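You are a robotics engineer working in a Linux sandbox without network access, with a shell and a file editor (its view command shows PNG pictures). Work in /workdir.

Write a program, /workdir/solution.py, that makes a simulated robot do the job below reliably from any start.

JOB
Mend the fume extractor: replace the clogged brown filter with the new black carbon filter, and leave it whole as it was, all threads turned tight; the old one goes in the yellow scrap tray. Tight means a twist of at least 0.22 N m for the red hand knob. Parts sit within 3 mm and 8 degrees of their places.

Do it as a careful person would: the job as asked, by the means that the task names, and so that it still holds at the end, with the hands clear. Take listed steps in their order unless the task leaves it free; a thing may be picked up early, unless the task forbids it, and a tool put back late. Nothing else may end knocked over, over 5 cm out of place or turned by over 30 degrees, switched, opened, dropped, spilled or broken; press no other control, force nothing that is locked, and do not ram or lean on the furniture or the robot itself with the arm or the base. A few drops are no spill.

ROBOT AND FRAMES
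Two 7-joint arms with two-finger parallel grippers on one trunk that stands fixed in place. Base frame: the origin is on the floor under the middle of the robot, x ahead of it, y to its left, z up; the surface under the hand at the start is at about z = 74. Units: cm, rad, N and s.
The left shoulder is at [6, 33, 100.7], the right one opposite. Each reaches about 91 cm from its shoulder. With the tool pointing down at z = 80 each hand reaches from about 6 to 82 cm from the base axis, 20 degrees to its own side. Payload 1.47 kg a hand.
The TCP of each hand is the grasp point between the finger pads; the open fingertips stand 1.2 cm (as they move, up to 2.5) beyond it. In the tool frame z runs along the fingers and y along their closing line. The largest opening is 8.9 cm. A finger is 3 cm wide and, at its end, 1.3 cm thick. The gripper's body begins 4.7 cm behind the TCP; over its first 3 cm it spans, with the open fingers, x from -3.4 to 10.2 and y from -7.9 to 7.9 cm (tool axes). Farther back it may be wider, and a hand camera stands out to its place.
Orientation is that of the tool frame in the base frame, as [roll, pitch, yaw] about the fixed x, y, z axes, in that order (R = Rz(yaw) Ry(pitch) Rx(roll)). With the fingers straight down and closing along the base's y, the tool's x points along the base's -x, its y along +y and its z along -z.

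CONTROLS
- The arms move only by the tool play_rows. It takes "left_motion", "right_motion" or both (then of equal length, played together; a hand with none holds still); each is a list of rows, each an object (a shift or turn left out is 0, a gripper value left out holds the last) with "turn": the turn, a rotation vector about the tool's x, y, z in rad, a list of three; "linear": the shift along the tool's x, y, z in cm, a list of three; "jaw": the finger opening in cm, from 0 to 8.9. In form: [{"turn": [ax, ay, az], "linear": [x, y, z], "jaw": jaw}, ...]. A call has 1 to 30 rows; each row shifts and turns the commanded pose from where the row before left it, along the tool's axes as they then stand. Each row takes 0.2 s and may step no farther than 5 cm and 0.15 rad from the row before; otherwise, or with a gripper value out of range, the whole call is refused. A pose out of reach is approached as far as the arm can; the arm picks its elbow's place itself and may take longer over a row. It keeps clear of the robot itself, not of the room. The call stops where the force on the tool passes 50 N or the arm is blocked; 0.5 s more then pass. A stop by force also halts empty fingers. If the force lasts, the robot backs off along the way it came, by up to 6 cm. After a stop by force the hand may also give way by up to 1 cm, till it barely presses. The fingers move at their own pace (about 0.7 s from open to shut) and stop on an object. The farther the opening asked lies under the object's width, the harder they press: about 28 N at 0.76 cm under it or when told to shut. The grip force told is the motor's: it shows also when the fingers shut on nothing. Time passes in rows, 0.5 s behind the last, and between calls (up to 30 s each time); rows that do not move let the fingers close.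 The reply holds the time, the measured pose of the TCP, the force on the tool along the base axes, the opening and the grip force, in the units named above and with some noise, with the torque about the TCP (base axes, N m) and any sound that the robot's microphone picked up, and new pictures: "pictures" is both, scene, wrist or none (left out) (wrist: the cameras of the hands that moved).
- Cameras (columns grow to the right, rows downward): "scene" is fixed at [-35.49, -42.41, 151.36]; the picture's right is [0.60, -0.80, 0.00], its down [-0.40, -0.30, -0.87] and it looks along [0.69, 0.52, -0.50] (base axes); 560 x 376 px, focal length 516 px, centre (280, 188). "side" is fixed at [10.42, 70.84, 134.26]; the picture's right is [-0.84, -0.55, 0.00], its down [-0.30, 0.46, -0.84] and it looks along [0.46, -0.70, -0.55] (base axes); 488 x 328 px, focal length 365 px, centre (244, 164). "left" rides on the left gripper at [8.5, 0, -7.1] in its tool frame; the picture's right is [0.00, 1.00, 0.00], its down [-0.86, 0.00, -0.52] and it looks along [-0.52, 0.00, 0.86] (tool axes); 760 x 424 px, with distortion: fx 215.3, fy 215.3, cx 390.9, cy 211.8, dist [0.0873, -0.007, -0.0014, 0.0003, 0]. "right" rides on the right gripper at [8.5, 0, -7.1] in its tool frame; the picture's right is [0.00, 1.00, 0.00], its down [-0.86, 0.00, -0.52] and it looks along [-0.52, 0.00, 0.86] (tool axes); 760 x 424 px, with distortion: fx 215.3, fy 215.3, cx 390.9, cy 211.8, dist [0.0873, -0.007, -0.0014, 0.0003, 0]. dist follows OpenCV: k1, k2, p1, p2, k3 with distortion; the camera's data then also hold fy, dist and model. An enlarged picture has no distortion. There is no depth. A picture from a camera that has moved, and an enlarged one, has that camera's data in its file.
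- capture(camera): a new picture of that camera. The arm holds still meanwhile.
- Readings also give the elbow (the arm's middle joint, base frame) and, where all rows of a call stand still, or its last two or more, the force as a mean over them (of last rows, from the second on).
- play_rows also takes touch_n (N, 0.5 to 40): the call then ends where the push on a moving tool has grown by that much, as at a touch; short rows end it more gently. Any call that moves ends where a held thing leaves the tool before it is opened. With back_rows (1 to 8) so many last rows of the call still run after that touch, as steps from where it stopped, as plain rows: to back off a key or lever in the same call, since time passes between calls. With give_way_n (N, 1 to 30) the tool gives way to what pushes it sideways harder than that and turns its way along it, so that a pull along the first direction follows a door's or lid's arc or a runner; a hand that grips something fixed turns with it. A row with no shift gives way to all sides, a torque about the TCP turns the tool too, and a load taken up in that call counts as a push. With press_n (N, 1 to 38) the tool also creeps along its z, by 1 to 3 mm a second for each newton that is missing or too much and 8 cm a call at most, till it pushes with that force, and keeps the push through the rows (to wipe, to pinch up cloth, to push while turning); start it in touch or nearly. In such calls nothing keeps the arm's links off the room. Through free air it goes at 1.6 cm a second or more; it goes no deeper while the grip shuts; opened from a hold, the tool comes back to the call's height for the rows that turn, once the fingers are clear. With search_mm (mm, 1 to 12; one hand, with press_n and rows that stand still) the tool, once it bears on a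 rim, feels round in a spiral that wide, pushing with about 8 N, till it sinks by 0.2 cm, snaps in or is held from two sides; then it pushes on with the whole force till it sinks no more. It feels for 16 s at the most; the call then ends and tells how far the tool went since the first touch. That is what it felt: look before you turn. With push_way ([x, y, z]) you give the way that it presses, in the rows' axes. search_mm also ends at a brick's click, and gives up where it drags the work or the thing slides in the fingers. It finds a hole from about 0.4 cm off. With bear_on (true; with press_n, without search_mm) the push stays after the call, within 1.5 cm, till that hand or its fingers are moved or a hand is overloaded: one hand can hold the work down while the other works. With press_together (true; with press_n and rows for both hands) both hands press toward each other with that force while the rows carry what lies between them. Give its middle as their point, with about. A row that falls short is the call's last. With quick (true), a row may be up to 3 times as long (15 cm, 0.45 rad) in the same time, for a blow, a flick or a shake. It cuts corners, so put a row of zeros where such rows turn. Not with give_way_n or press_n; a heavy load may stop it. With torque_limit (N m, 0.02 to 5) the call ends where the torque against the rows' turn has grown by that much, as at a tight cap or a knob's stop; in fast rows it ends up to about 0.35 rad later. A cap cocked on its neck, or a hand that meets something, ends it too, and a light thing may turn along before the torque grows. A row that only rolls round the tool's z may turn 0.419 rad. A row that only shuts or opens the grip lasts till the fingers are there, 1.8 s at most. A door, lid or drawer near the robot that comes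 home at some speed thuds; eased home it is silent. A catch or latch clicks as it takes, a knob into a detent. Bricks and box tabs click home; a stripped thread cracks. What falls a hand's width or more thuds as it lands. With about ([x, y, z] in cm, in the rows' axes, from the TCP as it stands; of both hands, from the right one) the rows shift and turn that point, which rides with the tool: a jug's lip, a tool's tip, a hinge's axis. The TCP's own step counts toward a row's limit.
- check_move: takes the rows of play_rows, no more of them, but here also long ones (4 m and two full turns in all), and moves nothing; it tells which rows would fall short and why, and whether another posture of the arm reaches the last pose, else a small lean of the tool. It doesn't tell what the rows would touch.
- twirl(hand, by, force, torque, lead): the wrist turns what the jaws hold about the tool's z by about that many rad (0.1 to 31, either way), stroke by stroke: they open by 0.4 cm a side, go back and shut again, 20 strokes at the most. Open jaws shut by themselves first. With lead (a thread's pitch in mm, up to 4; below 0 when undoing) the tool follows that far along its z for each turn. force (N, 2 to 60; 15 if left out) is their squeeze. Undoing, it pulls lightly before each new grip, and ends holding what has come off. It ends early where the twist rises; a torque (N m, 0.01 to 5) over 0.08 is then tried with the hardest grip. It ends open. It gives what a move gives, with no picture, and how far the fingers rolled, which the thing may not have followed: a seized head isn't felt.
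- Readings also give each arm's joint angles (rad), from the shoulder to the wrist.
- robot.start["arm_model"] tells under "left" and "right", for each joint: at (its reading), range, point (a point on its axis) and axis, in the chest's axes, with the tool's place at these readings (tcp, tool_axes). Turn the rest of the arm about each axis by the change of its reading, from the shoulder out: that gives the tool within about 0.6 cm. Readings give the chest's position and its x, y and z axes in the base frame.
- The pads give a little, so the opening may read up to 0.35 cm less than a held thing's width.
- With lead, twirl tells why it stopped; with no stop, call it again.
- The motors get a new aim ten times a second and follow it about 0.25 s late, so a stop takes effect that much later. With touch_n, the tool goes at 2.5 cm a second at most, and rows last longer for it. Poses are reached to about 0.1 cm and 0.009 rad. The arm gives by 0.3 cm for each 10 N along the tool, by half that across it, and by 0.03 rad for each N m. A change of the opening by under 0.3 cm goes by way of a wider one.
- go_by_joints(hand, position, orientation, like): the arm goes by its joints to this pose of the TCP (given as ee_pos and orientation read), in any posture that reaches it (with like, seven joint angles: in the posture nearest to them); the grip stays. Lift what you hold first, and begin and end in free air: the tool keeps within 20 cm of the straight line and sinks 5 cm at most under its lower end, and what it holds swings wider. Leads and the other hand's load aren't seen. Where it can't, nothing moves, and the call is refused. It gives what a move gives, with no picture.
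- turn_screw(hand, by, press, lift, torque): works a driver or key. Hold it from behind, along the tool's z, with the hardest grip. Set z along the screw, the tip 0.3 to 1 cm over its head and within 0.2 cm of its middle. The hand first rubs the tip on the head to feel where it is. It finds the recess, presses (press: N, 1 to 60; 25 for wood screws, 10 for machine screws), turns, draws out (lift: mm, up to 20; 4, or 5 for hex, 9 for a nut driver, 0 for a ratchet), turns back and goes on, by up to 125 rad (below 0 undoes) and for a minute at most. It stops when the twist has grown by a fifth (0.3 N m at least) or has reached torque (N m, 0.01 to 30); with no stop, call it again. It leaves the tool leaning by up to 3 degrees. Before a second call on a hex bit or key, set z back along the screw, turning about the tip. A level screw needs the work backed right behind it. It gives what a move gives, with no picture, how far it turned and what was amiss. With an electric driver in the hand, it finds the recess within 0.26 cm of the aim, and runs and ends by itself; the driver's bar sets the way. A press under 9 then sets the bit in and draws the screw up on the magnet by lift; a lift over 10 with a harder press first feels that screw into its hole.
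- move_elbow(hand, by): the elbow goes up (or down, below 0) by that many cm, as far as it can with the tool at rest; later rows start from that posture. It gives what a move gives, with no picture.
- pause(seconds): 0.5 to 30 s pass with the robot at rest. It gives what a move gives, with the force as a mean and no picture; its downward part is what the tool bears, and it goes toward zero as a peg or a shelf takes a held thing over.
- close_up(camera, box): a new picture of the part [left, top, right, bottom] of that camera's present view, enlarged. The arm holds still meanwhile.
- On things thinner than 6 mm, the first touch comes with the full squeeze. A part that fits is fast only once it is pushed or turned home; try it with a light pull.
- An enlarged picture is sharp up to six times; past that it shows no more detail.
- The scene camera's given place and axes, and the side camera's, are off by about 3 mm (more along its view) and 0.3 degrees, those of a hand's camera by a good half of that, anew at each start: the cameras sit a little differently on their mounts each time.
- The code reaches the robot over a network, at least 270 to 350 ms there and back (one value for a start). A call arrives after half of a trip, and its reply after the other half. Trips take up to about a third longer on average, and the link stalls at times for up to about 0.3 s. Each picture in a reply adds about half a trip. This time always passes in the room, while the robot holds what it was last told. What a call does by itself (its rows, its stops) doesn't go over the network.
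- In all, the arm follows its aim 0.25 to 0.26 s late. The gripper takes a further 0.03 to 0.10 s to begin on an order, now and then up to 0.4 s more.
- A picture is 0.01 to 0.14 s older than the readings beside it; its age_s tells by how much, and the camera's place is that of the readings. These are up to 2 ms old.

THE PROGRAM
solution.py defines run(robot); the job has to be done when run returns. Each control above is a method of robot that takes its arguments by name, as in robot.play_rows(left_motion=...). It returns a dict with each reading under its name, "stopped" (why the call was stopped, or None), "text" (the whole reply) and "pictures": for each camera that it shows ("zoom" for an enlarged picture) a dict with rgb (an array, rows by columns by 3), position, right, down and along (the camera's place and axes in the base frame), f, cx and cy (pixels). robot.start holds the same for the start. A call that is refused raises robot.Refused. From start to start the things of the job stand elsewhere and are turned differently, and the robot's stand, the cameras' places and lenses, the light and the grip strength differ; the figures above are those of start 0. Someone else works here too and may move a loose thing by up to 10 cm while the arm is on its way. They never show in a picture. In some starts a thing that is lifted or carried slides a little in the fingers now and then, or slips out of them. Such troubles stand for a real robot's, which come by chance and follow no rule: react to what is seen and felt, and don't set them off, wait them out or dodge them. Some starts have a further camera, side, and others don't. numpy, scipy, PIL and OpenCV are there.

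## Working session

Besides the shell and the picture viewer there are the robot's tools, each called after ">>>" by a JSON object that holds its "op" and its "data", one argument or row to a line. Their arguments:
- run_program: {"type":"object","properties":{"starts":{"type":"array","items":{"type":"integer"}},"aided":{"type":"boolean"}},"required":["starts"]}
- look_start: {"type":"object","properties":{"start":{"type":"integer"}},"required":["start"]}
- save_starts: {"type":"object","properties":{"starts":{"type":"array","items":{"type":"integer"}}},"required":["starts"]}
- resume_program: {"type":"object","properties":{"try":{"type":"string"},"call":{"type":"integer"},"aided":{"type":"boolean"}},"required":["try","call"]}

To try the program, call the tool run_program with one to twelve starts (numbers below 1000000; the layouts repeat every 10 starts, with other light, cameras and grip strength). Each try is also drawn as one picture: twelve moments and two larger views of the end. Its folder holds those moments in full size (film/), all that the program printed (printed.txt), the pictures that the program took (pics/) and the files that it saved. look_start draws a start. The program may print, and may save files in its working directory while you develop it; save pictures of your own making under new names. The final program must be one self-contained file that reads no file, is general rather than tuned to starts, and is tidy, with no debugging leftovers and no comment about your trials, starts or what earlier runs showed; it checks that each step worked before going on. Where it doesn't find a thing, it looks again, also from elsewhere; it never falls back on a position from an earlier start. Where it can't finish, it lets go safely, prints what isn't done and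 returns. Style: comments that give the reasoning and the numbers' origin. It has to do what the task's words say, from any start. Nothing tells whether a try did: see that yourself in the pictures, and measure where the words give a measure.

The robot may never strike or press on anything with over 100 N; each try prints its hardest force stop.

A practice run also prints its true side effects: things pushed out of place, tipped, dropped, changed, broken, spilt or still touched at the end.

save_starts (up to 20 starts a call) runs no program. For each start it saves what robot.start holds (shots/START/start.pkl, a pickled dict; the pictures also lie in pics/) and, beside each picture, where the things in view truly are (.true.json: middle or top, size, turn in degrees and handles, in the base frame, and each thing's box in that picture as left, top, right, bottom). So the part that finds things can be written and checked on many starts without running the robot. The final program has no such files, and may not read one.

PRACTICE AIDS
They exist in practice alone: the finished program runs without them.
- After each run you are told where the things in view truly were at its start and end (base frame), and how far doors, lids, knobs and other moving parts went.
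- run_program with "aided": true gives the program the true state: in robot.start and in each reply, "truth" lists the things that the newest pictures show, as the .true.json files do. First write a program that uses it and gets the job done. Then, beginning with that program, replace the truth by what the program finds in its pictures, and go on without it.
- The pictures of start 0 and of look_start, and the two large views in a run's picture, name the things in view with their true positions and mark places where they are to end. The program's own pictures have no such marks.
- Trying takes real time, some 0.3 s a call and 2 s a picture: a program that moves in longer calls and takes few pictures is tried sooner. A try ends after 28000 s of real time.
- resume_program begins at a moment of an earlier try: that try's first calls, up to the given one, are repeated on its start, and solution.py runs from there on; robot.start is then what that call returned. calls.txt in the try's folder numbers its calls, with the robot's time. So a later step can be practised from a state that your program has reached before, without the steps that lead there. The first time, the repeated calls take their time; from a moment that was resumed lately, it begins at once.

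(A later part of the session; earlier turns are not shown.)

>>> {"op": "run_program", "data": {
  "starts": [31,36,38,45,44],
  "aided": true
}}

```text
start 31: the program ran to its end; ended at 989 s after 347 calls; force stops 0; side effects: none; picture: runs/020_start31/film.png
truly, at the start (base frame, cm): black carbon filter middle [42.2, -21.0, 75.3], turned 21.0 degrees; wire guard middle [55.5, -4.0, 83.0], turned -90.0 degrees; red hand knob middle [55.5, -4.0, 85.5], turned -90.0 degrees; clogged brown filter middle [55.5, -4.0, 81.9], turned -90.0 degrees; fume scrap top [41.5, 12.5, 74.4], turned -90.0 degrees; yellow scrap tray middle [41.5, 12.5, 75.5], turned -90.0 degrees; brown probe block middle [34.7, -35.5, 75.2], turned -84.0 degrees; brown probe block middle [34.7, -40.3, 75.2], turned -90.0 degrees
truly, at the end (base frame, cm): black carbon filter middle [42.1, -21.2, 75.3], turned 21.0 degrees; wire guard middle [40.3, -7.4, 75.4], turned -61.0 degrees; red hand knob middle [56.6, 9.6, 75.0], turned -135.0 degrees; clogged brown filter middle [55.5, -4.0, 81.9], turned -90.0 degrees; fume scrap top [41.5, 12.5, 74.4], turned -90.0 degrees; brown probe block middle [34.7, -35.5, 75.2], turned -84.0 degrees; brown probe block middle [34.7, -40.3, 75.2], turned -90.0 degrees; yellow scrap tray middle [41.5, 12.5, 75.5], turned -90.0 degrees; clear press plate middle [43.3, -42.6, 75.6], turned -100.0 degrees; white end stop middle [54.4, -38.5, 75.6], turned -85.0 degrees; brown probe block middle [34.7, -45.1, 75.2], turned -83.0 degrees; white end stop middle [61.3, -39.3, 75.6], turned 90.0 degrees; brown probe block middle [34.7, -49.9, 75.2], turned -96.0 degrees; leaflet middle [79.0, -10.9, 87.3], turned -96.0 degrees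; brown probe block middle [34.7, -54.7, 75.2], turned -88.0 degrees

start 36: the program ran to its end; ended at 853 s after 283 calls; force stops 0; side effects: none; picture: runs/020_start36/film.png
truly, at the start (base frame, cm): black carbon filter middle [42.8, -2.3, 75.3], turned 72.0 degrees; wire guard middle [55.5, 6.0, 83.0], turned -90.0 degrees; red hand knob middle [55.5, 6.0, 85.5], turned -90.0 degrees; clogged brown filter middle [55.5, 6.0, 81.9], turned -90.0 degrees; fume scrap top [41.5, 22.5, 74.4], turned -90.0 degrees; yellow scrap tray middle [41.5, 22.5, 75.5], turned -90.0 degrees; brown probe block middle [34.7, -25.5, 75.2], turned -84.0 degrees; brown probe block middle [34.7, -30.3, 75.2], turned -90.0 degrees; white end stop middle [53.0, -28.0, 75.6], turned -90.0 degrees; clear press plate middle [43.5, -35.0, 75.6], turned -90.0 degrees; brown probe block middle [34.7, -35.1, 75.2], turned -83.0 degrees
truly, at the end (base frame, cm): black carbon filter middle [42.8, -2.3, 75.3], turned 72.0 degrees; wire guard middle [32.4, 3.8, 75.5], turned 0.0 degrees; red hand knob middle [41.2, 8.0, 75.0], turned 74.0 degrees; clogged brown filter middle [55.5, 6.0, 81.9], turned -90.0 degrees; fume scrap top [41.5, 22.5, 74.4], turned -90.0 degrees; yellow scrap tray middle [41.5, 22.5, 75.5], turned -90.0 degrees; brown probe block middle [34.7, -44.7, 75.2], turned -89.0 degrees; brown probe block middle [34.7, -49.5, 75.2], turned -92.0 degrees; brown probe block middle [34.7, -39.9, 75.2], turned -96.0 degrees; brown probe block middle [34.7, -35.1, 75.2], turned -83.0 degrees; brown probe block middle [34.7, -25.5, 75.2], turned -84.0 degrees; brown probe block middle [34.7, -30.3, 75.2], turned -90.0 degrees; clear press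 plate middle [43.4, -35.1, 75.6], turned -90.0 degrees; sample strip middle [43.5, -56.5, 75.5], turned -90.0 degrees
EXC Unfinished('the wire guard is not in place after 16 tries')

start 38: the program ran to its end; ended at 852 s after 299 calls; force stops 0; side effects: none; picture: runs/020_start38/film.png
truly, at the start (base frame, cm): black carbon filter middle [43.0, -20.6, 75.3], turned 82.0 degrees; wire guard middle [60.5, -9.0, 83.0], turned -90.0 degrees; red hand knob middle [60.5, -9.0, 85.5], turned -90.0 degrees; clogged brown filter middle [60.5, -9.0, 81.9], turned -90.0 degrees; fume scrap top [46.5, 7.5, 74.4], turned -90.0 degrees; brown probe block middle [39.7, -40.5, 75.2], turned -84.0 degrees; brown probe block middle [39.7, -45.3, 75.2], turned -90.0 degrees; brown probe block middle [39.7, -50.1, 75.2], turned -83.0 degrees; white end stop middle [58.0, -43.0, 75.6], turned -90.0 degrees; yellow scrap tray middle [46.5, 7.5, 75.5], turned -90.0 degrees; clear press plate middle [48.5, -50.0, 75.6], turned -90.0 degrees; brown probe block middle [39.7, -54.9, 75.2], turned -96.0 degrees
truly, at the end (base frame, cm): black carbon filter middle [43.0, -20.7, 75.3], turned 82.0 degrees; wire guard middle [54.5, -29.8, 75.4], turned -179.0 degrees; red hand knob middle [42.0, -1.4, 75.3], turned -57.0 degrees; clogged brown filter middle [60.5, -9.0, 81.9], turned -90.0 degrees; fume scrap top [46.5, 8.2, 74.4], turned -92.0 degrees; leaflet middle [79.8, -17.8, 87.3], turned -89.0 degrees; white end stop middle [58.0, -43.0, 75.6], turned -90.0 degrees; white end stop middle [66.2, -44.0, 75.6], turned 90.0 degrees; brown probe block middle [39.7, -40.5, 75.2], turned -84.0 degrees; yellow scrap tray middle [46.5, 8.2, 75.5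], turned -92.0 degrees; brown probe block middle [39.7, -45.3, 75.2], turned -90.0 degrees; clear press plate middle [48.5, -50.0, 75.6], turned -90.0 degrees; brown probe block middle [39.7, -50.1, 75.2], turned -83.0 degrees; brown probe block middle [39.7, -54.9, 75.2], turned -96.0 degrees; brown probe block middle [39.7, -59.7, 75.2], turned -89.0 degrees

start 45: the program ran to its end; ended at 1073 s after 437 calls; force stops 0; side effects: none; picture: runs/020_start45/film.png
truly, at the start (base frame, cm): black carbon filter middle [52.7, 1.2, 75.3], turned 111.0 degrees; wire guard middle [65.5, 11.0, 83.0], turned -90.0 degrees; red hand knob middle [65.5, 11.0, 85.5], turned -90.0 degrees; clogged brown filter middle [65.5, 11.0, 81.9], turned -90.0 degrees; fume scrap top [51.5, 27.5, 74.4], turned -90.0 degrees; yellow scrap tray middle [51.5, 27.5, 75.5], turned -90.0 degrees; brown probe block middle [44.7, -20.5, 75.2], turned -84.0 degrees
truly, at the end (base frame, cm): black carbon filter middle [52.7, 1.2, 75.3], turned 111.0 degrees; wire guard middle [67.9, 28.5, 75.4], turned -18.0 degrees; red hand knob middle [55.5, -10.6, 75.0], turned 21.0 degrees; clogged brown filter middle [65.5, 11.1, 81.9], turned -90.0 degrees; fume scrap top [51.5, 27.5, 74.4], turned -90.0 degrees; yellow scrap tray middle [51.5, 27.5, 75.5], turned -90.0 degrees; leaflet middle [85.2, 5.3, 87.3], turned -96.0 degrees; brown probe block middle [44.7, -44.5, 75.2], turned -92.0 degrees; brown probe block middle [44.7, -39.7, 75.2], turned -88.0 degrees; brown probe block middle [44.7, -34.9, 75.2], turned -96.0 degrees; brown probe block middle [44.7, -30.1, 75.2], turned -83.0 degrees; sample strip middle [53.5, -51.5, 75.5], turned -90.0 degrees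; brown probe block middle [44.7, -25.3, 75.2], turned -90.0 degrees

start 44: the program ran to its end; ended at 298 s after 80 calls; force stops 0; side effects: none; picture: runs/020_start44/film.png
truly, at the start (base frame, cm): black carbon filter middle [55.6, -19.8, 75.3], turned 151.0 degrees; wire guard middle [65.5, -4.0, 83.0], turned -90.0 degrees; red hand knob middle [65.5, -4.0, 85.5], turned -90.0 degrees; clogged brown filter middle [65.5, -4.0, 81.9], turned -90.0 degrees; fume scrap top [51.5, 12.5, 74.4], turned -90.0 degrees; brown probe block middle [44.7, -35.5, 75.2], turned -84.0 degrees; yellow scrap tray middle [51.5, 12.5, 75.5], turned -90.0 degrees; brown probe block middle [44.7, -40.3, 75.2], turned -90.0 degrees; brown probe block middle [44.7, -45.1, 75.2], turned -83.0 degrees; clear press plate middle [53.5, -45.0, 75.6], turned -90.0 degrees; white end stop middle [63.0, -38.0, 75.6], turned -90.0 degrees; brown probe block middle [44.7, -49.9, 75.2], turned -96.0 degrees
truly, at the end (base frame, cm): black carbon filter middle [55.6, -19.8, 75.3], turned 151.0 degrees; wire guard middle [65.5, -4.1, 83.0], turned -87.0 degrees; red hand knob middle [46.6, -15.0, 75.0], turned -90.0 degrees; clogged brown filter middle [65.5, -4.0, 81.9], turned -90.0 degrees; fume scrap top [51.5, 12.5, 74.4], turned -90.0 degrees; leaflet middle [86.6, -7.8, 87.3], turned -101.0 degrees; yellow scrap tray middle [51.5, 12.5, 75.5], turned -90.0 degrees; white end stop middle [63.0, -38.0, 75.6], turned -90.0 degrees; white end stop middle [71.2, -39.0, 75.6], turned 90.0 degrees; brown probe block middle [44.7, -35.5, 75.2], turned -84.0 degrees; brown probe block middle [44.7, -40.3, 75.2], turned -90.0 degrees
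EXC UnboundLocalError("cannot access local variable 'hand' where it is not associated with a value")
```

```bash
cd /workdir && for d in runs/020_start*; do echo $d; cat $d/res.txt; grep -E "Trying|setup|DROP" $d/trace.txt | cut -c1-100; done
```

```text
runs/020_start31
0 n79 at [  3. -30.   2.] tilt 163 -> ok 296s tilt 0
1 n205 at [  1. -26.   1.] tilt 180 -> ok 93s tilt 0
2 n257 at [ -7. -19.   1.] tilt 177 -> ok 71s tilt 0
3 n314 at [ -8. -22.   1.] tilt 180 -> ok 78s tilt 0
DROP 0 n79 at [  3. -30.   2.] tilt 163
Trying again: the fingers did not get down to the wire guard.
Trying again: the hand did not get where it was sent.
Trying again: the fingers did not get down to the wire guard.
Trying again: the wire guard is not in place yet.
DROP 1 n205 at [  1. -26.   1.] tilt 180
DROP 2 n257 at [ -7. -19.   1.] tilt 177
DROP 3 n314 at [ -8. -22.   1.] tilt 180
runs/020_start36
0 n81 at [ -6. -23.   2.] tilt 180 -> ok 85s tilt 0
1 n142 at [-23.  -2.   2.] tilt 180
DROP 0 n81 at [ -6. -23.   2.] tilt 180
DROP 1 n142 at [-23.  -2.   2.] tilt 180
Trying again: the hand did not get where it was sent.
Trying again: the hand did not get where it was sent.
Trying again: the hand did not get where it was sent.
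Trying again: the hand did not get where it was sent.
Trying again: the hand did not get where it was sent.
Trying again: the hand did not get where it was sent.
Trying again: the hand did not get where it was sent.
Trying again: the hand did not get where it was sent.
Trying again: the hand did not get where it was sent.
Trying again: the hand did not get where it was sent.
Trying again: the hand did not get where it was sent.
Trying again: the hand did not get where it was sent.
Trying again: the hand did not get where it was sent.
Trying again: the hand did not get where it was sent.
Trying again: the hand did not get where it was sent.
Trying again: the hand did not get where it was sent.
runs/020_start38
0 n91 at [-18.  -3.   1.] tilt 180 -> ok 91s tilt 0
1 n144 at [-23.   3.   1.] tilt 177 -> ok 126s tilt 0
2 n211 at [ -3. -24.   1.] tilt 180 -> ok 90s tilt 0
3 n263 at [-23.   2.   1.] tilt 180 -> ok 94s tilt 0
DROP 0 n91 at [-18.  -3.   1.] tilt 180
DROP 1 n144 at [-23.   3.   1.] tilt 177
Trying again: the wire guard cannot be made out in the fingers.
DROP 2 n211 at [ -3. -24.   1.] tilt 180
DROP 3 n263 at [-23.   2.   1.] tilt 180
Trying again: the hand did not get where it was sent.
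runs/020_start44

setup the wire guard slipped out of the fingers
runs/020_start45
0 n78 at [  2. -22.   1.] tilt 0 -> ok 303s tilt 0
1 n269 at [-24.  -1.   1.] tilt 180 -> ok 76s tilt 0
2 n337 at [ -2. -27.   1.] tilt 180 -> ok 95s tilt 0
3 n391 at [ -6. -21.   1.] tilt 177 -> ok 139s tilt 0
DROP 0 n78 at [  2. -22.   1.] tilt 0
DROP 1 n269 at [-24.  -1.   1.] tilt 180
DROP 2 n337 at [ -2. -27.   1.] tilt 180
DROP 3 n391 at [ -6. -21.   1.] tilt 177
Trying again: the load did not get where it was sent.
```

```bash
cd /workdir && ls && cat build.sh && wc -l p1.py p2.py && cat p1.py
```

```text
__pycache__
aided.py
aided2.py
build.sh
cfg.py
dev.py
dims.py
drop.py
e.py
ed.py
ex1.py
ex2.py
ex3.py
ex4.py
ex5.py
ex6.py
final.py
final_prev.py
lib0.py
lib1.py
logs.py
m.png
mont.py
p1.py
p1_v2.py
p1_v3.py
p2.py
p2_v2.py
p2_v3.py
pics
rect.py
runs
shots
showlog.py
solution.py
start0
t10.py
t11.py
t12.py
t2.py
t3.py
t4.py
t5.py
t6.py
t7.py
t8.py
t9.py
tab.py
tv.py
v0.py
vw.py
#!/bin/sh
# build.sh [extra files...]
cd /workdir; cat p1.py p2.py > final.py; cat final.py "$@" > solution.py; python3 -m py_compile solution.py
  492 p1.py
  912 p2.py
 1404 total
"""Change the filter of the fume extractor with one hand and its camera.

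From the bottom up, the extractor's stud carries the filter, the wire guard and the red hand knob.
The hand unscrews the knob, lays knob and guard on the mat, puts the brown filter in the scrap tray
and builds the stack up again round the black filter. Each part is found afresh before it is
gripped, by fitting a model of its edges to a picture; the same fit tells how the part sits in the
fingers and whether it has come to rest where it should.

Units are cm, rad and N. Sizes of things were measured in the hand camera's pictures.
"""
from dataclasses import dataclass, field, replace
from itertools import islice

import cv2
import numpy as np
from scipy import ndimage
from scipy.optimize import least_squares
from scipy.spatial.transform import Rotation

# ------------------------------------------------------------------------------------- geometry

UP = np.array([0.0, 0.0, 1.0])
TIP = 2.5  # fingertips beyond the TCP when they are nearly shut
OVER = np.diag([1.0, -1.0, -1.0])  # half a turn about x
SIXTH = np.pi / 3  # the guard has six spokes and the knob six lobes


def turn(vector):
    """Rotation matrix of a rotation vector, or of each in an array of them."""
    return Rotation.from_rotvec(vector).as_matrix()


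def length(vector):
    return np.linalg.norm(vector, axis=-1)


def unit(vector):
    return vector / np.maximum(length(vector), 1e-9)[..., None]


def wrap(angle, period=2 * np.pi):
    return (angle + period / 2) % period - period / 2


def at(xy, z):
    return np.array([xy[0], xy[1], z], float)


def circle(count):
    """Level unit vectors, evenly spread."""
    angle = np.arange(count) * 2 * np.pi / count
    return np.stack([np.cos(angle), np.sin(angle), 0 * angle], -1)


def lean(axis):
    """The shortest rotation that takes the vertical to this axis."""
    about = np.cross(UP, axis)
    return turn(unit(about) * np.arctan2(length(about), axis[2]))


def angle_between(axes, others):
    return np.arccos(np.clip((np.trace(axes.T @ others) - 1) / 2, -1, 1))


@dataclass
class Pose:
    """A place and three axes, the columns of R. A part's place is the middle of its underside."""
    p: np.ndarray
    R: np.ndarray = field(default_factory=lambda: np.eye(3))

    def __matmul__(self, other):
        return Pose(self.point(other.p), self.R @ other.R)

    def inverse(self):
        return Pose(-self.p @ self.R, self.R.T)

    def point(self, local):
        return self.p + np.asarray(local) @ self.R.T

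    def shifted(self, by):
        return Pose(self.p + by, self.R)

    def near(self, other, distance, angle):
        return length(self.p - other.p) < distance and angle_between(self.R, other.R) < angle

    def spun_like(self, other):
        """Of the six spins that look alike, the one nearest to that of another pose."""
        x = other.R[:, 0] @ self.R
        return Pose(self.p, self.R @ turn(UP * SIXTH * np.round(np.arctan2(x[1], x[0]) / SIXTH)))

    @property
    def axis(self):
        return self.R[:, 2]

    @property
    def tilt(self):
        return np.arccos(np.clip(self.axis[2], -1, 1))

    @property
    def spin(self):
        level = lean(self.axis).T @ self.R
        return np.arctan2(level[1, 0], level[0, 0])


# ---------------------------------------------------------------------------------------- parts

# What an edge looks like, going outward across it: any change of colour, the start of blue, the
# end of a dark hole, a thin wire, the end of red, and the end of red where only an outline shows.
STEP, BLUE, HOLE, WIRE, RED, FLANK = range(6)


def edge(kind, points, tangents, outward, faces):
    """Rows that describe points of an edge; faces are the normals of the two faces meeting there."""
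    columns = np.broadcast_arrays(points, tangents, outward, *faces)
    return np.column_stack([*columns, np.full(len(points), kind)])


def ring(kind, radius, z, count, face=UP, corner=0.0):
    """A round edge on a face; corner is 1 where a side wall meets it squarely and 0 where it is flush."""
    out = circle(count)
    faces = (UP, -UP) if kind == WIRE else (face, corner * out + (1 - corner) * face)
    outward = out + face if kind == RED else out
    return edge(kind, out * np.reshape(radius, (-1, 1)) + z * UP, np.cross(UP, out), outward, faces)


def hub_edges(top, bottom):
    return [ring(STEP, 1.2, top, 24, UP, 1), ring(HOLE, 0.36, top, 12),
            ring(STEP, 1.2, bottom, 24, -UP), ring(HOLE, 0.36, bottom, 12, -UP)]


def filter_edges():
    """A disc with a blue rim 0.25 wide, and a blue hub with a bore."""
    return [ring(BLUE, 5.25, 1.0, 60), ring(BLUE, 5.25, 0.0, 60, -UP)] + hub_edges(2.6, 0.0)


def guard_edges():
    """A dome of four wire rings and six spokes, and a hub with a bore."""
    dome = [(2.2, 1.9), (3.3, 1.65), (4.4, 1.05), (5.4, 0.12)]
    rows = hub_edges(2.9, 1.65) + [ring(WIRE, radius, z, 24) @ spun(np.pi / 24) for radius, z in dome]
    out = circle(6)
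    for (r0, z0), (r1, z1) in zip(dome, dome[1:]):
        middle = out * (r0 + r1) / 2 + UP * (z0 + z1) / 2
        rows.append(edge(WIRE, middle, unit(out * (r1 - r0) + UP * (z1 - z0)), np.cross(UP, out), (UP, -UP)))
    return rows


def spun(angle):
    """Multiplier that turns the rows of an edge about the part's axis."""
    matrix = np.eye(16)
    matrix[:15, :15] = np.kron(np.eye(5), turn(UP * angle).T)
    return matrix


def knob_edges():
    """A body whose radius swings from 1.80 at a lobe to 1.62 between two, on a round boss, with a bore."""
    radius = 1.71 + 0.09 * np.cos(np.arange(36) * SIXTH)
    rows = [ring(RED, radius, 2.0, 36, UP, 1), ring(RED, radius, 0.6, 36, -UP, 1),
            ring(HOLE, 0.305, 2.0, 12), ring(HOLE, 0.305, 0.0, 12, -UP),
            ring(STEP, 0.9, 0.0, 18, -UP, 1 / 3)]  # the body hides the boss unless it is seen from low down
    out = circle(6)
    flanks = (out @ turn(UP * SIXTH / 2), out @ turn(-UP * SIXTH / 2))
    return rows + [edge(FLANK, 1.8 * out + z * UP, UP, out, flanks) for z in (0.95, 1.3, 1.65)]


@dataclass
class Rim:
    """How an overturned disc is pinched at its rim. A bite gives the radius and height in the disc
    of the point between the fingertips, and the fingers' slope to the disc's plane."""
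    opening: float  # the lower finger must fit in between the disc and the table
    bite: tuple  # as the fingers go in
    shut: tuple  # once the squeeze has swung the disc into line with the pads
    width: float
    lift: float  # by which it is off the table after that swing


def pinch(out, side, radius, z, slope):
    """The tool's pose in a disc's frame for a bite from this direction, with the camera to this side."""
    along, across = np.sin(slope) * UP - np.cos(slope) * out, side * np.cross(UP, out)
    return Pose(radius * out + z * UP - TIP * along, np.column_stack([across, np.cross(along, across), along]))


@dataclass(eq=False)
class Part:
    name: str
    edges: np.ndarray
    radius: float
    body: float  # its height without the hub
    height: float
    mark: float  # height of the middle of what gives the part away in a picture
    width: float  # of the hub or knob that is gripped
    depth: float  # how far the fingertips reach down past its top
    seat: float  # height of its underside over the table when it sits on the stud
    recess: float = 0.0  # height of the hub's lower face
    rim: Rim = None

    def middle(self, pose):
        return pose.point(UP * self.mark)

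    def lowest(self, pose):
        """Height of its lowest point."""
        return pose.point(self.edges[:, :3])[:, 2].min()

    def overturned(self, pose):
        """Whether it is a disc with its hub underneath, out of the fingers' reach."""
        return self is not KNOB and pose.axis[2] < 0

    def bulk(self, pose):
        """Points on both its faces, too close together for the stud to hide between them."""
        return pose.point(np.vstack([share * self.radius * circle(24) + z * UP
                                     for share in (0.25, 0.5, 0.75, 1.0) for z in (0, self.body)]))


KNOB = Part("red hand knob", np.vstack(knob_edges()), 1.8, 2.0, 2.0, 1.3, 3.5, 1.7, 10.45)
GUARD = Part("wire guard", np.vstack(guard_edges()), 5.6, 2.0, 2.9, 2.9, 2.3, 0.8, 7.55, 1.65,
             Rim(1.8, (4.0, 1.4, 0.75), (3.85, 1.3, 0.58), 0.55, 3.0))
OLD = Part("brown filter", np.vstack(filter_edges()), 5.5, 1.0, 2.6, 1.8, 2.3, 1.3, 6.6, 0.0,
           Rim(3.1, (3.8, 0.65, 0.75), (4.5, 0.5, 0.0), 1.0, 8.0))
NEW = replace(OLD, name="black filter")

# -------------------------------------------------------------------------------------- pictures

# The hand camera in the tool frame, from the robot's description; columns: right, down, along.
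MOUNT = Pose(np.array([8.5, 0.0, -7.1]), np.array([[0, -0.8559, -0.5172], [1, 0, 0], [0, -0.5172, 0.8559]]))


def camera_pose(picture):
    return Pose(np.array(picture["position"], float),
                np.array([picture["right"], picture["down"], picture["along"]], float).T)


def blueness(rgb):
    """About 0.4 on the filters' rim and hub, and 0.15 at most on the pale blue mat."""
    return (rgb[..., 2] - rgb[..., 0]) / (rgb[..., 2] + rgb[..., 0] + 20)


def redness(rgb):
    """0.4 to 0.65 on the knob, even where it shines pink, and near or under 0 on brown and yellow."""
    red, green, blue = np.moveaxis(rgb, -1, 0)
    return (red - green - np.maximum(green - blue, 0)) / (red + 20)


def yellowness(rgb):
    """About 0.55 on the tray, and 0.25 at most on the brown filter."""
    red, green, blue = np.moveaxis(rgb, -1, 0)
    return (np.minimum(red, 1.3 * green) - blue) / (red + blue + 20)


class View:
    """A picture with the pose of its camera and, for a hand camera, that of the tool."""

    def __init__(self, picture, camera, tool=None, gap=0.0):
        self.rgb = picture["rgb"].astype(np.float32)
        self.camera, self.tool, self.gap = camera, tool, gap
        self.focal = np.array([picture["f"], picture.get("fy", picture["f"])])
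        self.centre = np.array([picture["cx"], picture["cy"]]) - 0.5  # a pixel's middle is at +0.5
        self.dist = picture.get("dist")

    def project(self, points):
        local = (points - self.camera.p) @ self.camera.R
        xy = local[..., :2] / np.maximum(local[..., 2:], 0.1)
        if self.dist is not None:
            k1, k2, p1, p2, k3 = self.dist
            x, y = xy[..., 0], xy[..., 1]
            r2 = np.minimum(x * x + y * y, 6.0)  # the polynomial folds back far outside the picture
            gain = 1 + r2 * (k1 + r2 * (k2 + r2 * k3))
            xy = np.stack([x * gain + 2 * p1 * x * y + p2 * (r2 + 2 * x * x),
                           y * gain + 2 * p2 * x * y + p1 * (r2 + 2 * y * y)], -1)
        return xy * self.focal + self.centre

    def scale(self, points):
        """Pixels for each cm at these points."""
        return self.focal[0] / np.maximum((points - self.camera.p) @ self.camera.R[:, 2], 1.0)

    def read(self, pixels, image=None):
        """Values at an array of pixel positions, rows by columns by 2; zero outside the picture."""
        return cv2.remap(self.rgb if image is None else image, pixels.astype(np.float32), None, cv2.INTER_LINEAR)

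    def plan(self, middle, half, cell):
        """The picture as it falls on a level square round a point, and the places of the cells."""
        steps = np.arange(-half, half + cell / 2, cell)
        x, y = np.meshgrid(steps, steps, indexing="ij")
        places = middle + np.stack([x, y, 0 * x], -1)
        blur = max(0.4 * cell * float(self.scale(middle)), 0.5)
        return self.read(self.project(places), cv2.GaussianBlur(self.rgb, (0, 0), min(blur, 4.0))), places

    def along_ray(self, point, z):
        """Where the line of sight through a point has the height z; either may be many."""
        ray = point - self.camera.p
        return self.camera.p + ((z - self.camera.p[2]) / ray[..., 2])[..., None] * ray

    def shows(self, points):
        """Which points lie in the picture and not behind a finger."""
        pixels = self.project(points)
        shown = np.all((pixels > 3) & (pixels < np.array(self.rgb.shape[1::-1]) - 4), -1)
        if self.tool is not None:
            local = self.tool.inverse().point(points)
            for x in (1.5, 0.0, -1.5):  # a finger is 3 wide, and thickens from 1.3 at its end
                share = (MOUNT.p[0] - x) / np.maximum(MOUNT.p[0] - local[..., 0], 1e-3)
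                crossing = MOUNT.p + share[..., None] * (local - MOUNT.p)
                aside, back = np.abs(crossing[..., 1]) - self.gap / 2, TIP - crossing[..., 2]
                shown &= ~((share < 1) & (back > 0) & (aside > 0) & (aside < 1.3 + 0.5 * back))
        return shown

    def grain(self, point):
        """Which way edges as far off as this point run, as cosine and sine of twice their normal's angle."""
        scale = float(self.scale(point))
        image = cv2.GaussianBlur(self.rgb, (0, 0), max(0.7, 0.04 * scale))
        gx, gy = (cv2.Sobel(image, cv2.CV_32F, dx, 1 - dx, scale=1 / 8) for dx in (1, 0))
        xx, yy, xy = (cv2.GaussianBlur((a * b).sum(-1), (0, 0), 0.13 * scale)
                      for a, b in ((gx, gx), (gy, gy), (gx, gy)))
        total = xx + yy + (45 / scale) ** 2 + 1.0  # keeps noise and soft shadows from counting
        return np.dstack([(xx - yy) / total, 2 * xy / total])


# ---------------------------------------------------------------------------------- finding parts

@dataclass
class Sighting:
    pose: Pose
    quality: float  # share of the edges in view that the picture bears out


def edges_in_view(view, part, pose):
    """The edge points that should show: places in the part, picture normals and kinds."""
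    local, kinds = part.edges[:, :3], part.edges[:, 15].astype(int)
    points = pose.point(local)
    tangent, outward, face_a, face_b = (part.edges[:, i:i + 3] @ pose.R.T for i in (3, 6, 9, 12))
    to_camera = unit(view.camera.p - points)
    facing_a, facing_b = (face_a * to_camera).sum(1), (face_b * to_camera).sum(1)
    faces_seen = (facing_a > 0).astype(int) + (facing_b > 0)
    keep = (faces_seen > 0) & view.shows(points) & ~((kinds == FLANK) & (faces_seen == 2))
    keep &= (kinds != HOLE) | (facing_a > 0.35)  # a bore seen at a glancing angle is a mere slit
    kinds = np.where((kinds == RED) & (faces_seen == 2), STEP, np.where(kinds == FLANK, RED, kinds))
    pixels = view.project(points)
    along = unit(view.project(points + 0.02 * tangent) - pixels)
    normals = np.stack([along[:, 1], -along[:, 0]], -1)
    normals *= np.where(((view.project(points + 0.02 * outward) - pixels) * normals).sum(1) < 0, -1, 1)[:, None]
    return local[keep], normals[keep], kinds[keep]


def find_edges(view, points, normals, kinds, reach):
    """Look across each edge, up to reach; gives where it shows best, in pixels, and how clearly.

    A clearness of 1 is about the faintest real edge: 8 grey levels, or 0.1 in hue.
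    """
    pitch, half_wire = 0.025, 4
    count = int(reach / pitch) + 12
    offsets = np.arange(-count, count + 1) * pitch
    scale = view.scale(points)[:, None]
    pixels = view.project(points)
    line = pixels[:, None] + (offsets * scale)[..., None] * normals[:, None]
    side = (0.06 * scale * normals[:, ::-1] * [1, -1])[:, None]
    colours = sum(view.read(line + k * side) for k in (-1, 0, 1)) / 3
    sigma = max(1.5, 0.7 / (pitch * float(scale.mean())))
    blur = np.hypot(sigma, 1.0 / (pitch * float(scale.mean())))

    def rise(values):
        return ndimage.gaussian_filter1d(values, sigma, axis=1, order=1) * blur * np.sqrt(2 * np.pi)

    change = rise(colours)
    both_sides = -(np.roll(change, half_wire, 1) * np.roll(change, -half_wire, 1)).sum(-1)
    responses = np.stack([length(change) / 14, change @ [-1, 0, 1] / 15, change.sum(-1) / 20,
                          np.sqrt(np.maximum(both_sides, 0)) / 14, change @ [-1, 1.5, -0.5] / 25])
    response = responses[kinds, np.arange(len(kinds))]
    favoured = np.sqrt(np.maximum(response, 0)) * np.exp(-0.5 * (offsets / reach) ** 2)
    peak = (response >= np.roll(response, 1, 1)) & (response >= np.roll(response, -1, 1))
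    favoured *= peak & (np.abs(offsets) <= reach)
    best = np.clip(favoured.argmax(1), 1, 2 * count - 1)
    before, top, after = (response[np.arange(len(best)), best + k] for k in (-1, 0, 1))
    offset = offsets[best] + pitch * np.clip((after - before) / np.maximum(4 * top - 2 * (before + after), 1e-6), -1, 1)
    return pixels + offset[:, None] * scale * normals, top * (favoured.max(1) > 0)


def refine(view, part, guess, sway=0.3):
    """Draw a part's edges onto those of the picture; sway is the doubt about the guess's axis."""
    middle = UP * part.mark

    def moved(x):
        R = guess.R @ turn(x[3:])
        return Pose(guess.point(middle) + x[:3] - R @ middle, R)

    x = np.zeros(6)
    doubt = np.array([2.0, 2.0, 2.0, sway, sway, 1.0])
    for reach in (0.5, 0.4, 0.3, 0.2, 0.15, 0.15):
        local, normals, kinds = edges_in_view(view, part, moved(x))
        if len(local) < 20:
            return Sighting(guess, 0.0)
        points = moved(x).point(local)
        scale = view.scale(points)
        found, clearness = find_edges(view, points, normals, kinds, reach)

        def misses(y):
            return ((view.project(moved(y).point(local)) - found) * normals).sum(1) / scale

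        slope = np.stack([(misses(x + 1e-3 * e) - misses(x)) / 1e-3 for e in np.eye(6)], 1)
        for _ in range(4):  # an edge is good to 0.05 cm; those far off count less and less
            miss = misses(x)
            weight = np.clip(clearness, 0, 1) ** 2 / (1 + (miss / (0.3 * reach)) ** 2) ** 2 / 0.05 ** 2
            x = x - np.linalg.solve(slope.T @ (weight[:, None] * slope) + np.diag(doubt ** -2.0),
                                    slope.T @ (weight * miss) + x / doubt ** 2)
    borne_out = (np.abs(misses(x)) < np.maximum(0.07, 0.8 / scale)) & (clearness > 0.7)
    return Sighting(moved(x), float(borne_out.mean()))


def agreement(view, grain, edges, places, axes):
    """For many poses at once: how well the picture's grain runs along these edges."""
    points = places[:, None] + edges[:, :3] @ axes.transpose(0, 2, 1)
    tangent, face_a, face_b = (edges[:, i:i + 3] @ axes.transpose(0, 2, 1) for i in (3, 9, 12))
    to_camera = view.camera.p - points
    seen = ((face_a * to_camera).sum(-1) > 0) | ((face_b * to_camera).sum(-1) > 0)
    pixels = view.project(points)
    u, v = np.moveaxis(unit(view.project(points + 0.05 * tangent) - pixels), -1, 0)
    cosine, sine = np.moveaxis(view.read(pixels, grain), -1, 0)
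    matches = seen * (cosine * (v * v - u * u) - sine * 2 * u * v)
    return matches.sum(1) / np.maximum(seen.sum(1), len(edges) / 3)  # a pose that shows few edges proves little


def marks(view, part, middle, half):
    """Points on the lines of sight to what may be this part: red blobs, blue hubs or pale hubs with a hole."""
    cell = 0.1
    image, places = view.plan(middle, half, cell)
    if part is GUARD:
        grey = np.log(image.sum(-1) + 30)
        around = [np.roll(grey, np.round(0.75 * way[:2] / cell).astype(int), (0, 1)) for way in circle(8)]
        around = np.sort(around, 0)
        score = around[0] - ndimage.gaussian_filter(grey, 1.0) - 0.5 * (around[6] - around[0])
        score *= ndimage.uniform_filter(np.abs(blueness(image)), 15) < 0.2
        floor = 0.03
    else:
        mask = redness(image) > 0.25 if part is KNOB else blueness(image) > 0.27
        score = ndimage.gaussian_filter(ndimage.distance_transform_edt(ndimage.binary_fill_holes(
            ndimage.binary_opening(mask, iterations=4) if part is KNOB else
            ndimage.binary_opening(ndimage.binary_closing(mask, iterations=5), iterations=7))), 3.0) * cell
        floor = 0.6
    peaks = (score == ndimage.maximum_filter(score, 21)) & (score > floor)
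    return places[peaks][np.argsort(-score[peaks])[:8]]


def leanings(part):
    """Orientations worth trying: a disc may lean steeply on the housing, the knob may lie any way."""
    step, most = (np.pi / 12, np.pi) if part is KNOB else (0.14, 1.26)
    vectors = [tilt * way for tilt in np.arange(0, most + 0.01, step)
               for way in circle(max(1, round(2 * np.pi * np.sin(tilt) / step)))]
    return turn(np.array(vectors))


def best_spin(view, grain, part, pose):
    axes = pose.R @ turn(np.outer(np.arange(-15, 15) * SIXTH / 30, UP))
    scores = agreement(view, grain, part.edges, np.tile(pose.p, (len(axes), 1)), axes)
    return Pose(pose.p, axes[scores.argmax()])


def track(view, part, guess, grain=None):
    """Fit a part that should lie within about 0.5 cm of the guess, however it is spun."""
    # The axis is held at first: free from the outset, the small knob can settle at a false slant.
    rough = refine(view, part, guess, 0.01).pose
    if part in (KNOB, GUARD):
        rough = best_spin(view, view.grain(guess.p) if grain is None else grain, part, rough)
    return refine(view, part, refine(view, part, rough, 0.01).pose)


def track_either_way(view, part, guess, grain=None):
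    """One fit, or two for the knob, whose outline is much the same upside down."""
    fit = track(view, part, guess, grain)
    if part is not KNOB:
        return [fit]
    flipped = fit.pose @ Pose(2 * UP * part.mark, OVER)
    return [fit, track(view, part, flipped, grain)]


def best_first(fits):
    return sorted(fits, key=lambda fit: -fit.quality)


def sightings(view, part, points, heights, axes, mark=None):
    """Fit the part on each line of sight, from the three best of these heights and orientations."""
    mark = part.mark if mark is None else mark
    fits = []
    for point in points:
        grain = view.grain(point)
        tried = np.tile(axes, (len(heights), 1, 1))
        places = np.repeat(view.along_ray(point, heights), len(axes), 0) - mark * tried[:, :, 2]
        for i in np.argsort(-agreement(view, grain, part.edges[::2], places, tried))[:3]:
            fits += track_either_way(view, part, Pose(places[i], tried[i]), grain)
    return best_first(fits)


def is_brown(view, pose):
    """Whether a filter's face is brown: red less blue over their sum is 0.28 on it, and 0 on carbon."""
    points = pose.point(np.vstack([radius * circle(24) + UP for radius in (2.8, 3.8, 4.6)]))
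    colours = view.read(view.project(points)[None])[0][view.shows(points)]
    return len(colours) > 0 and np.median(-blueness(colours)) > 0.11
```

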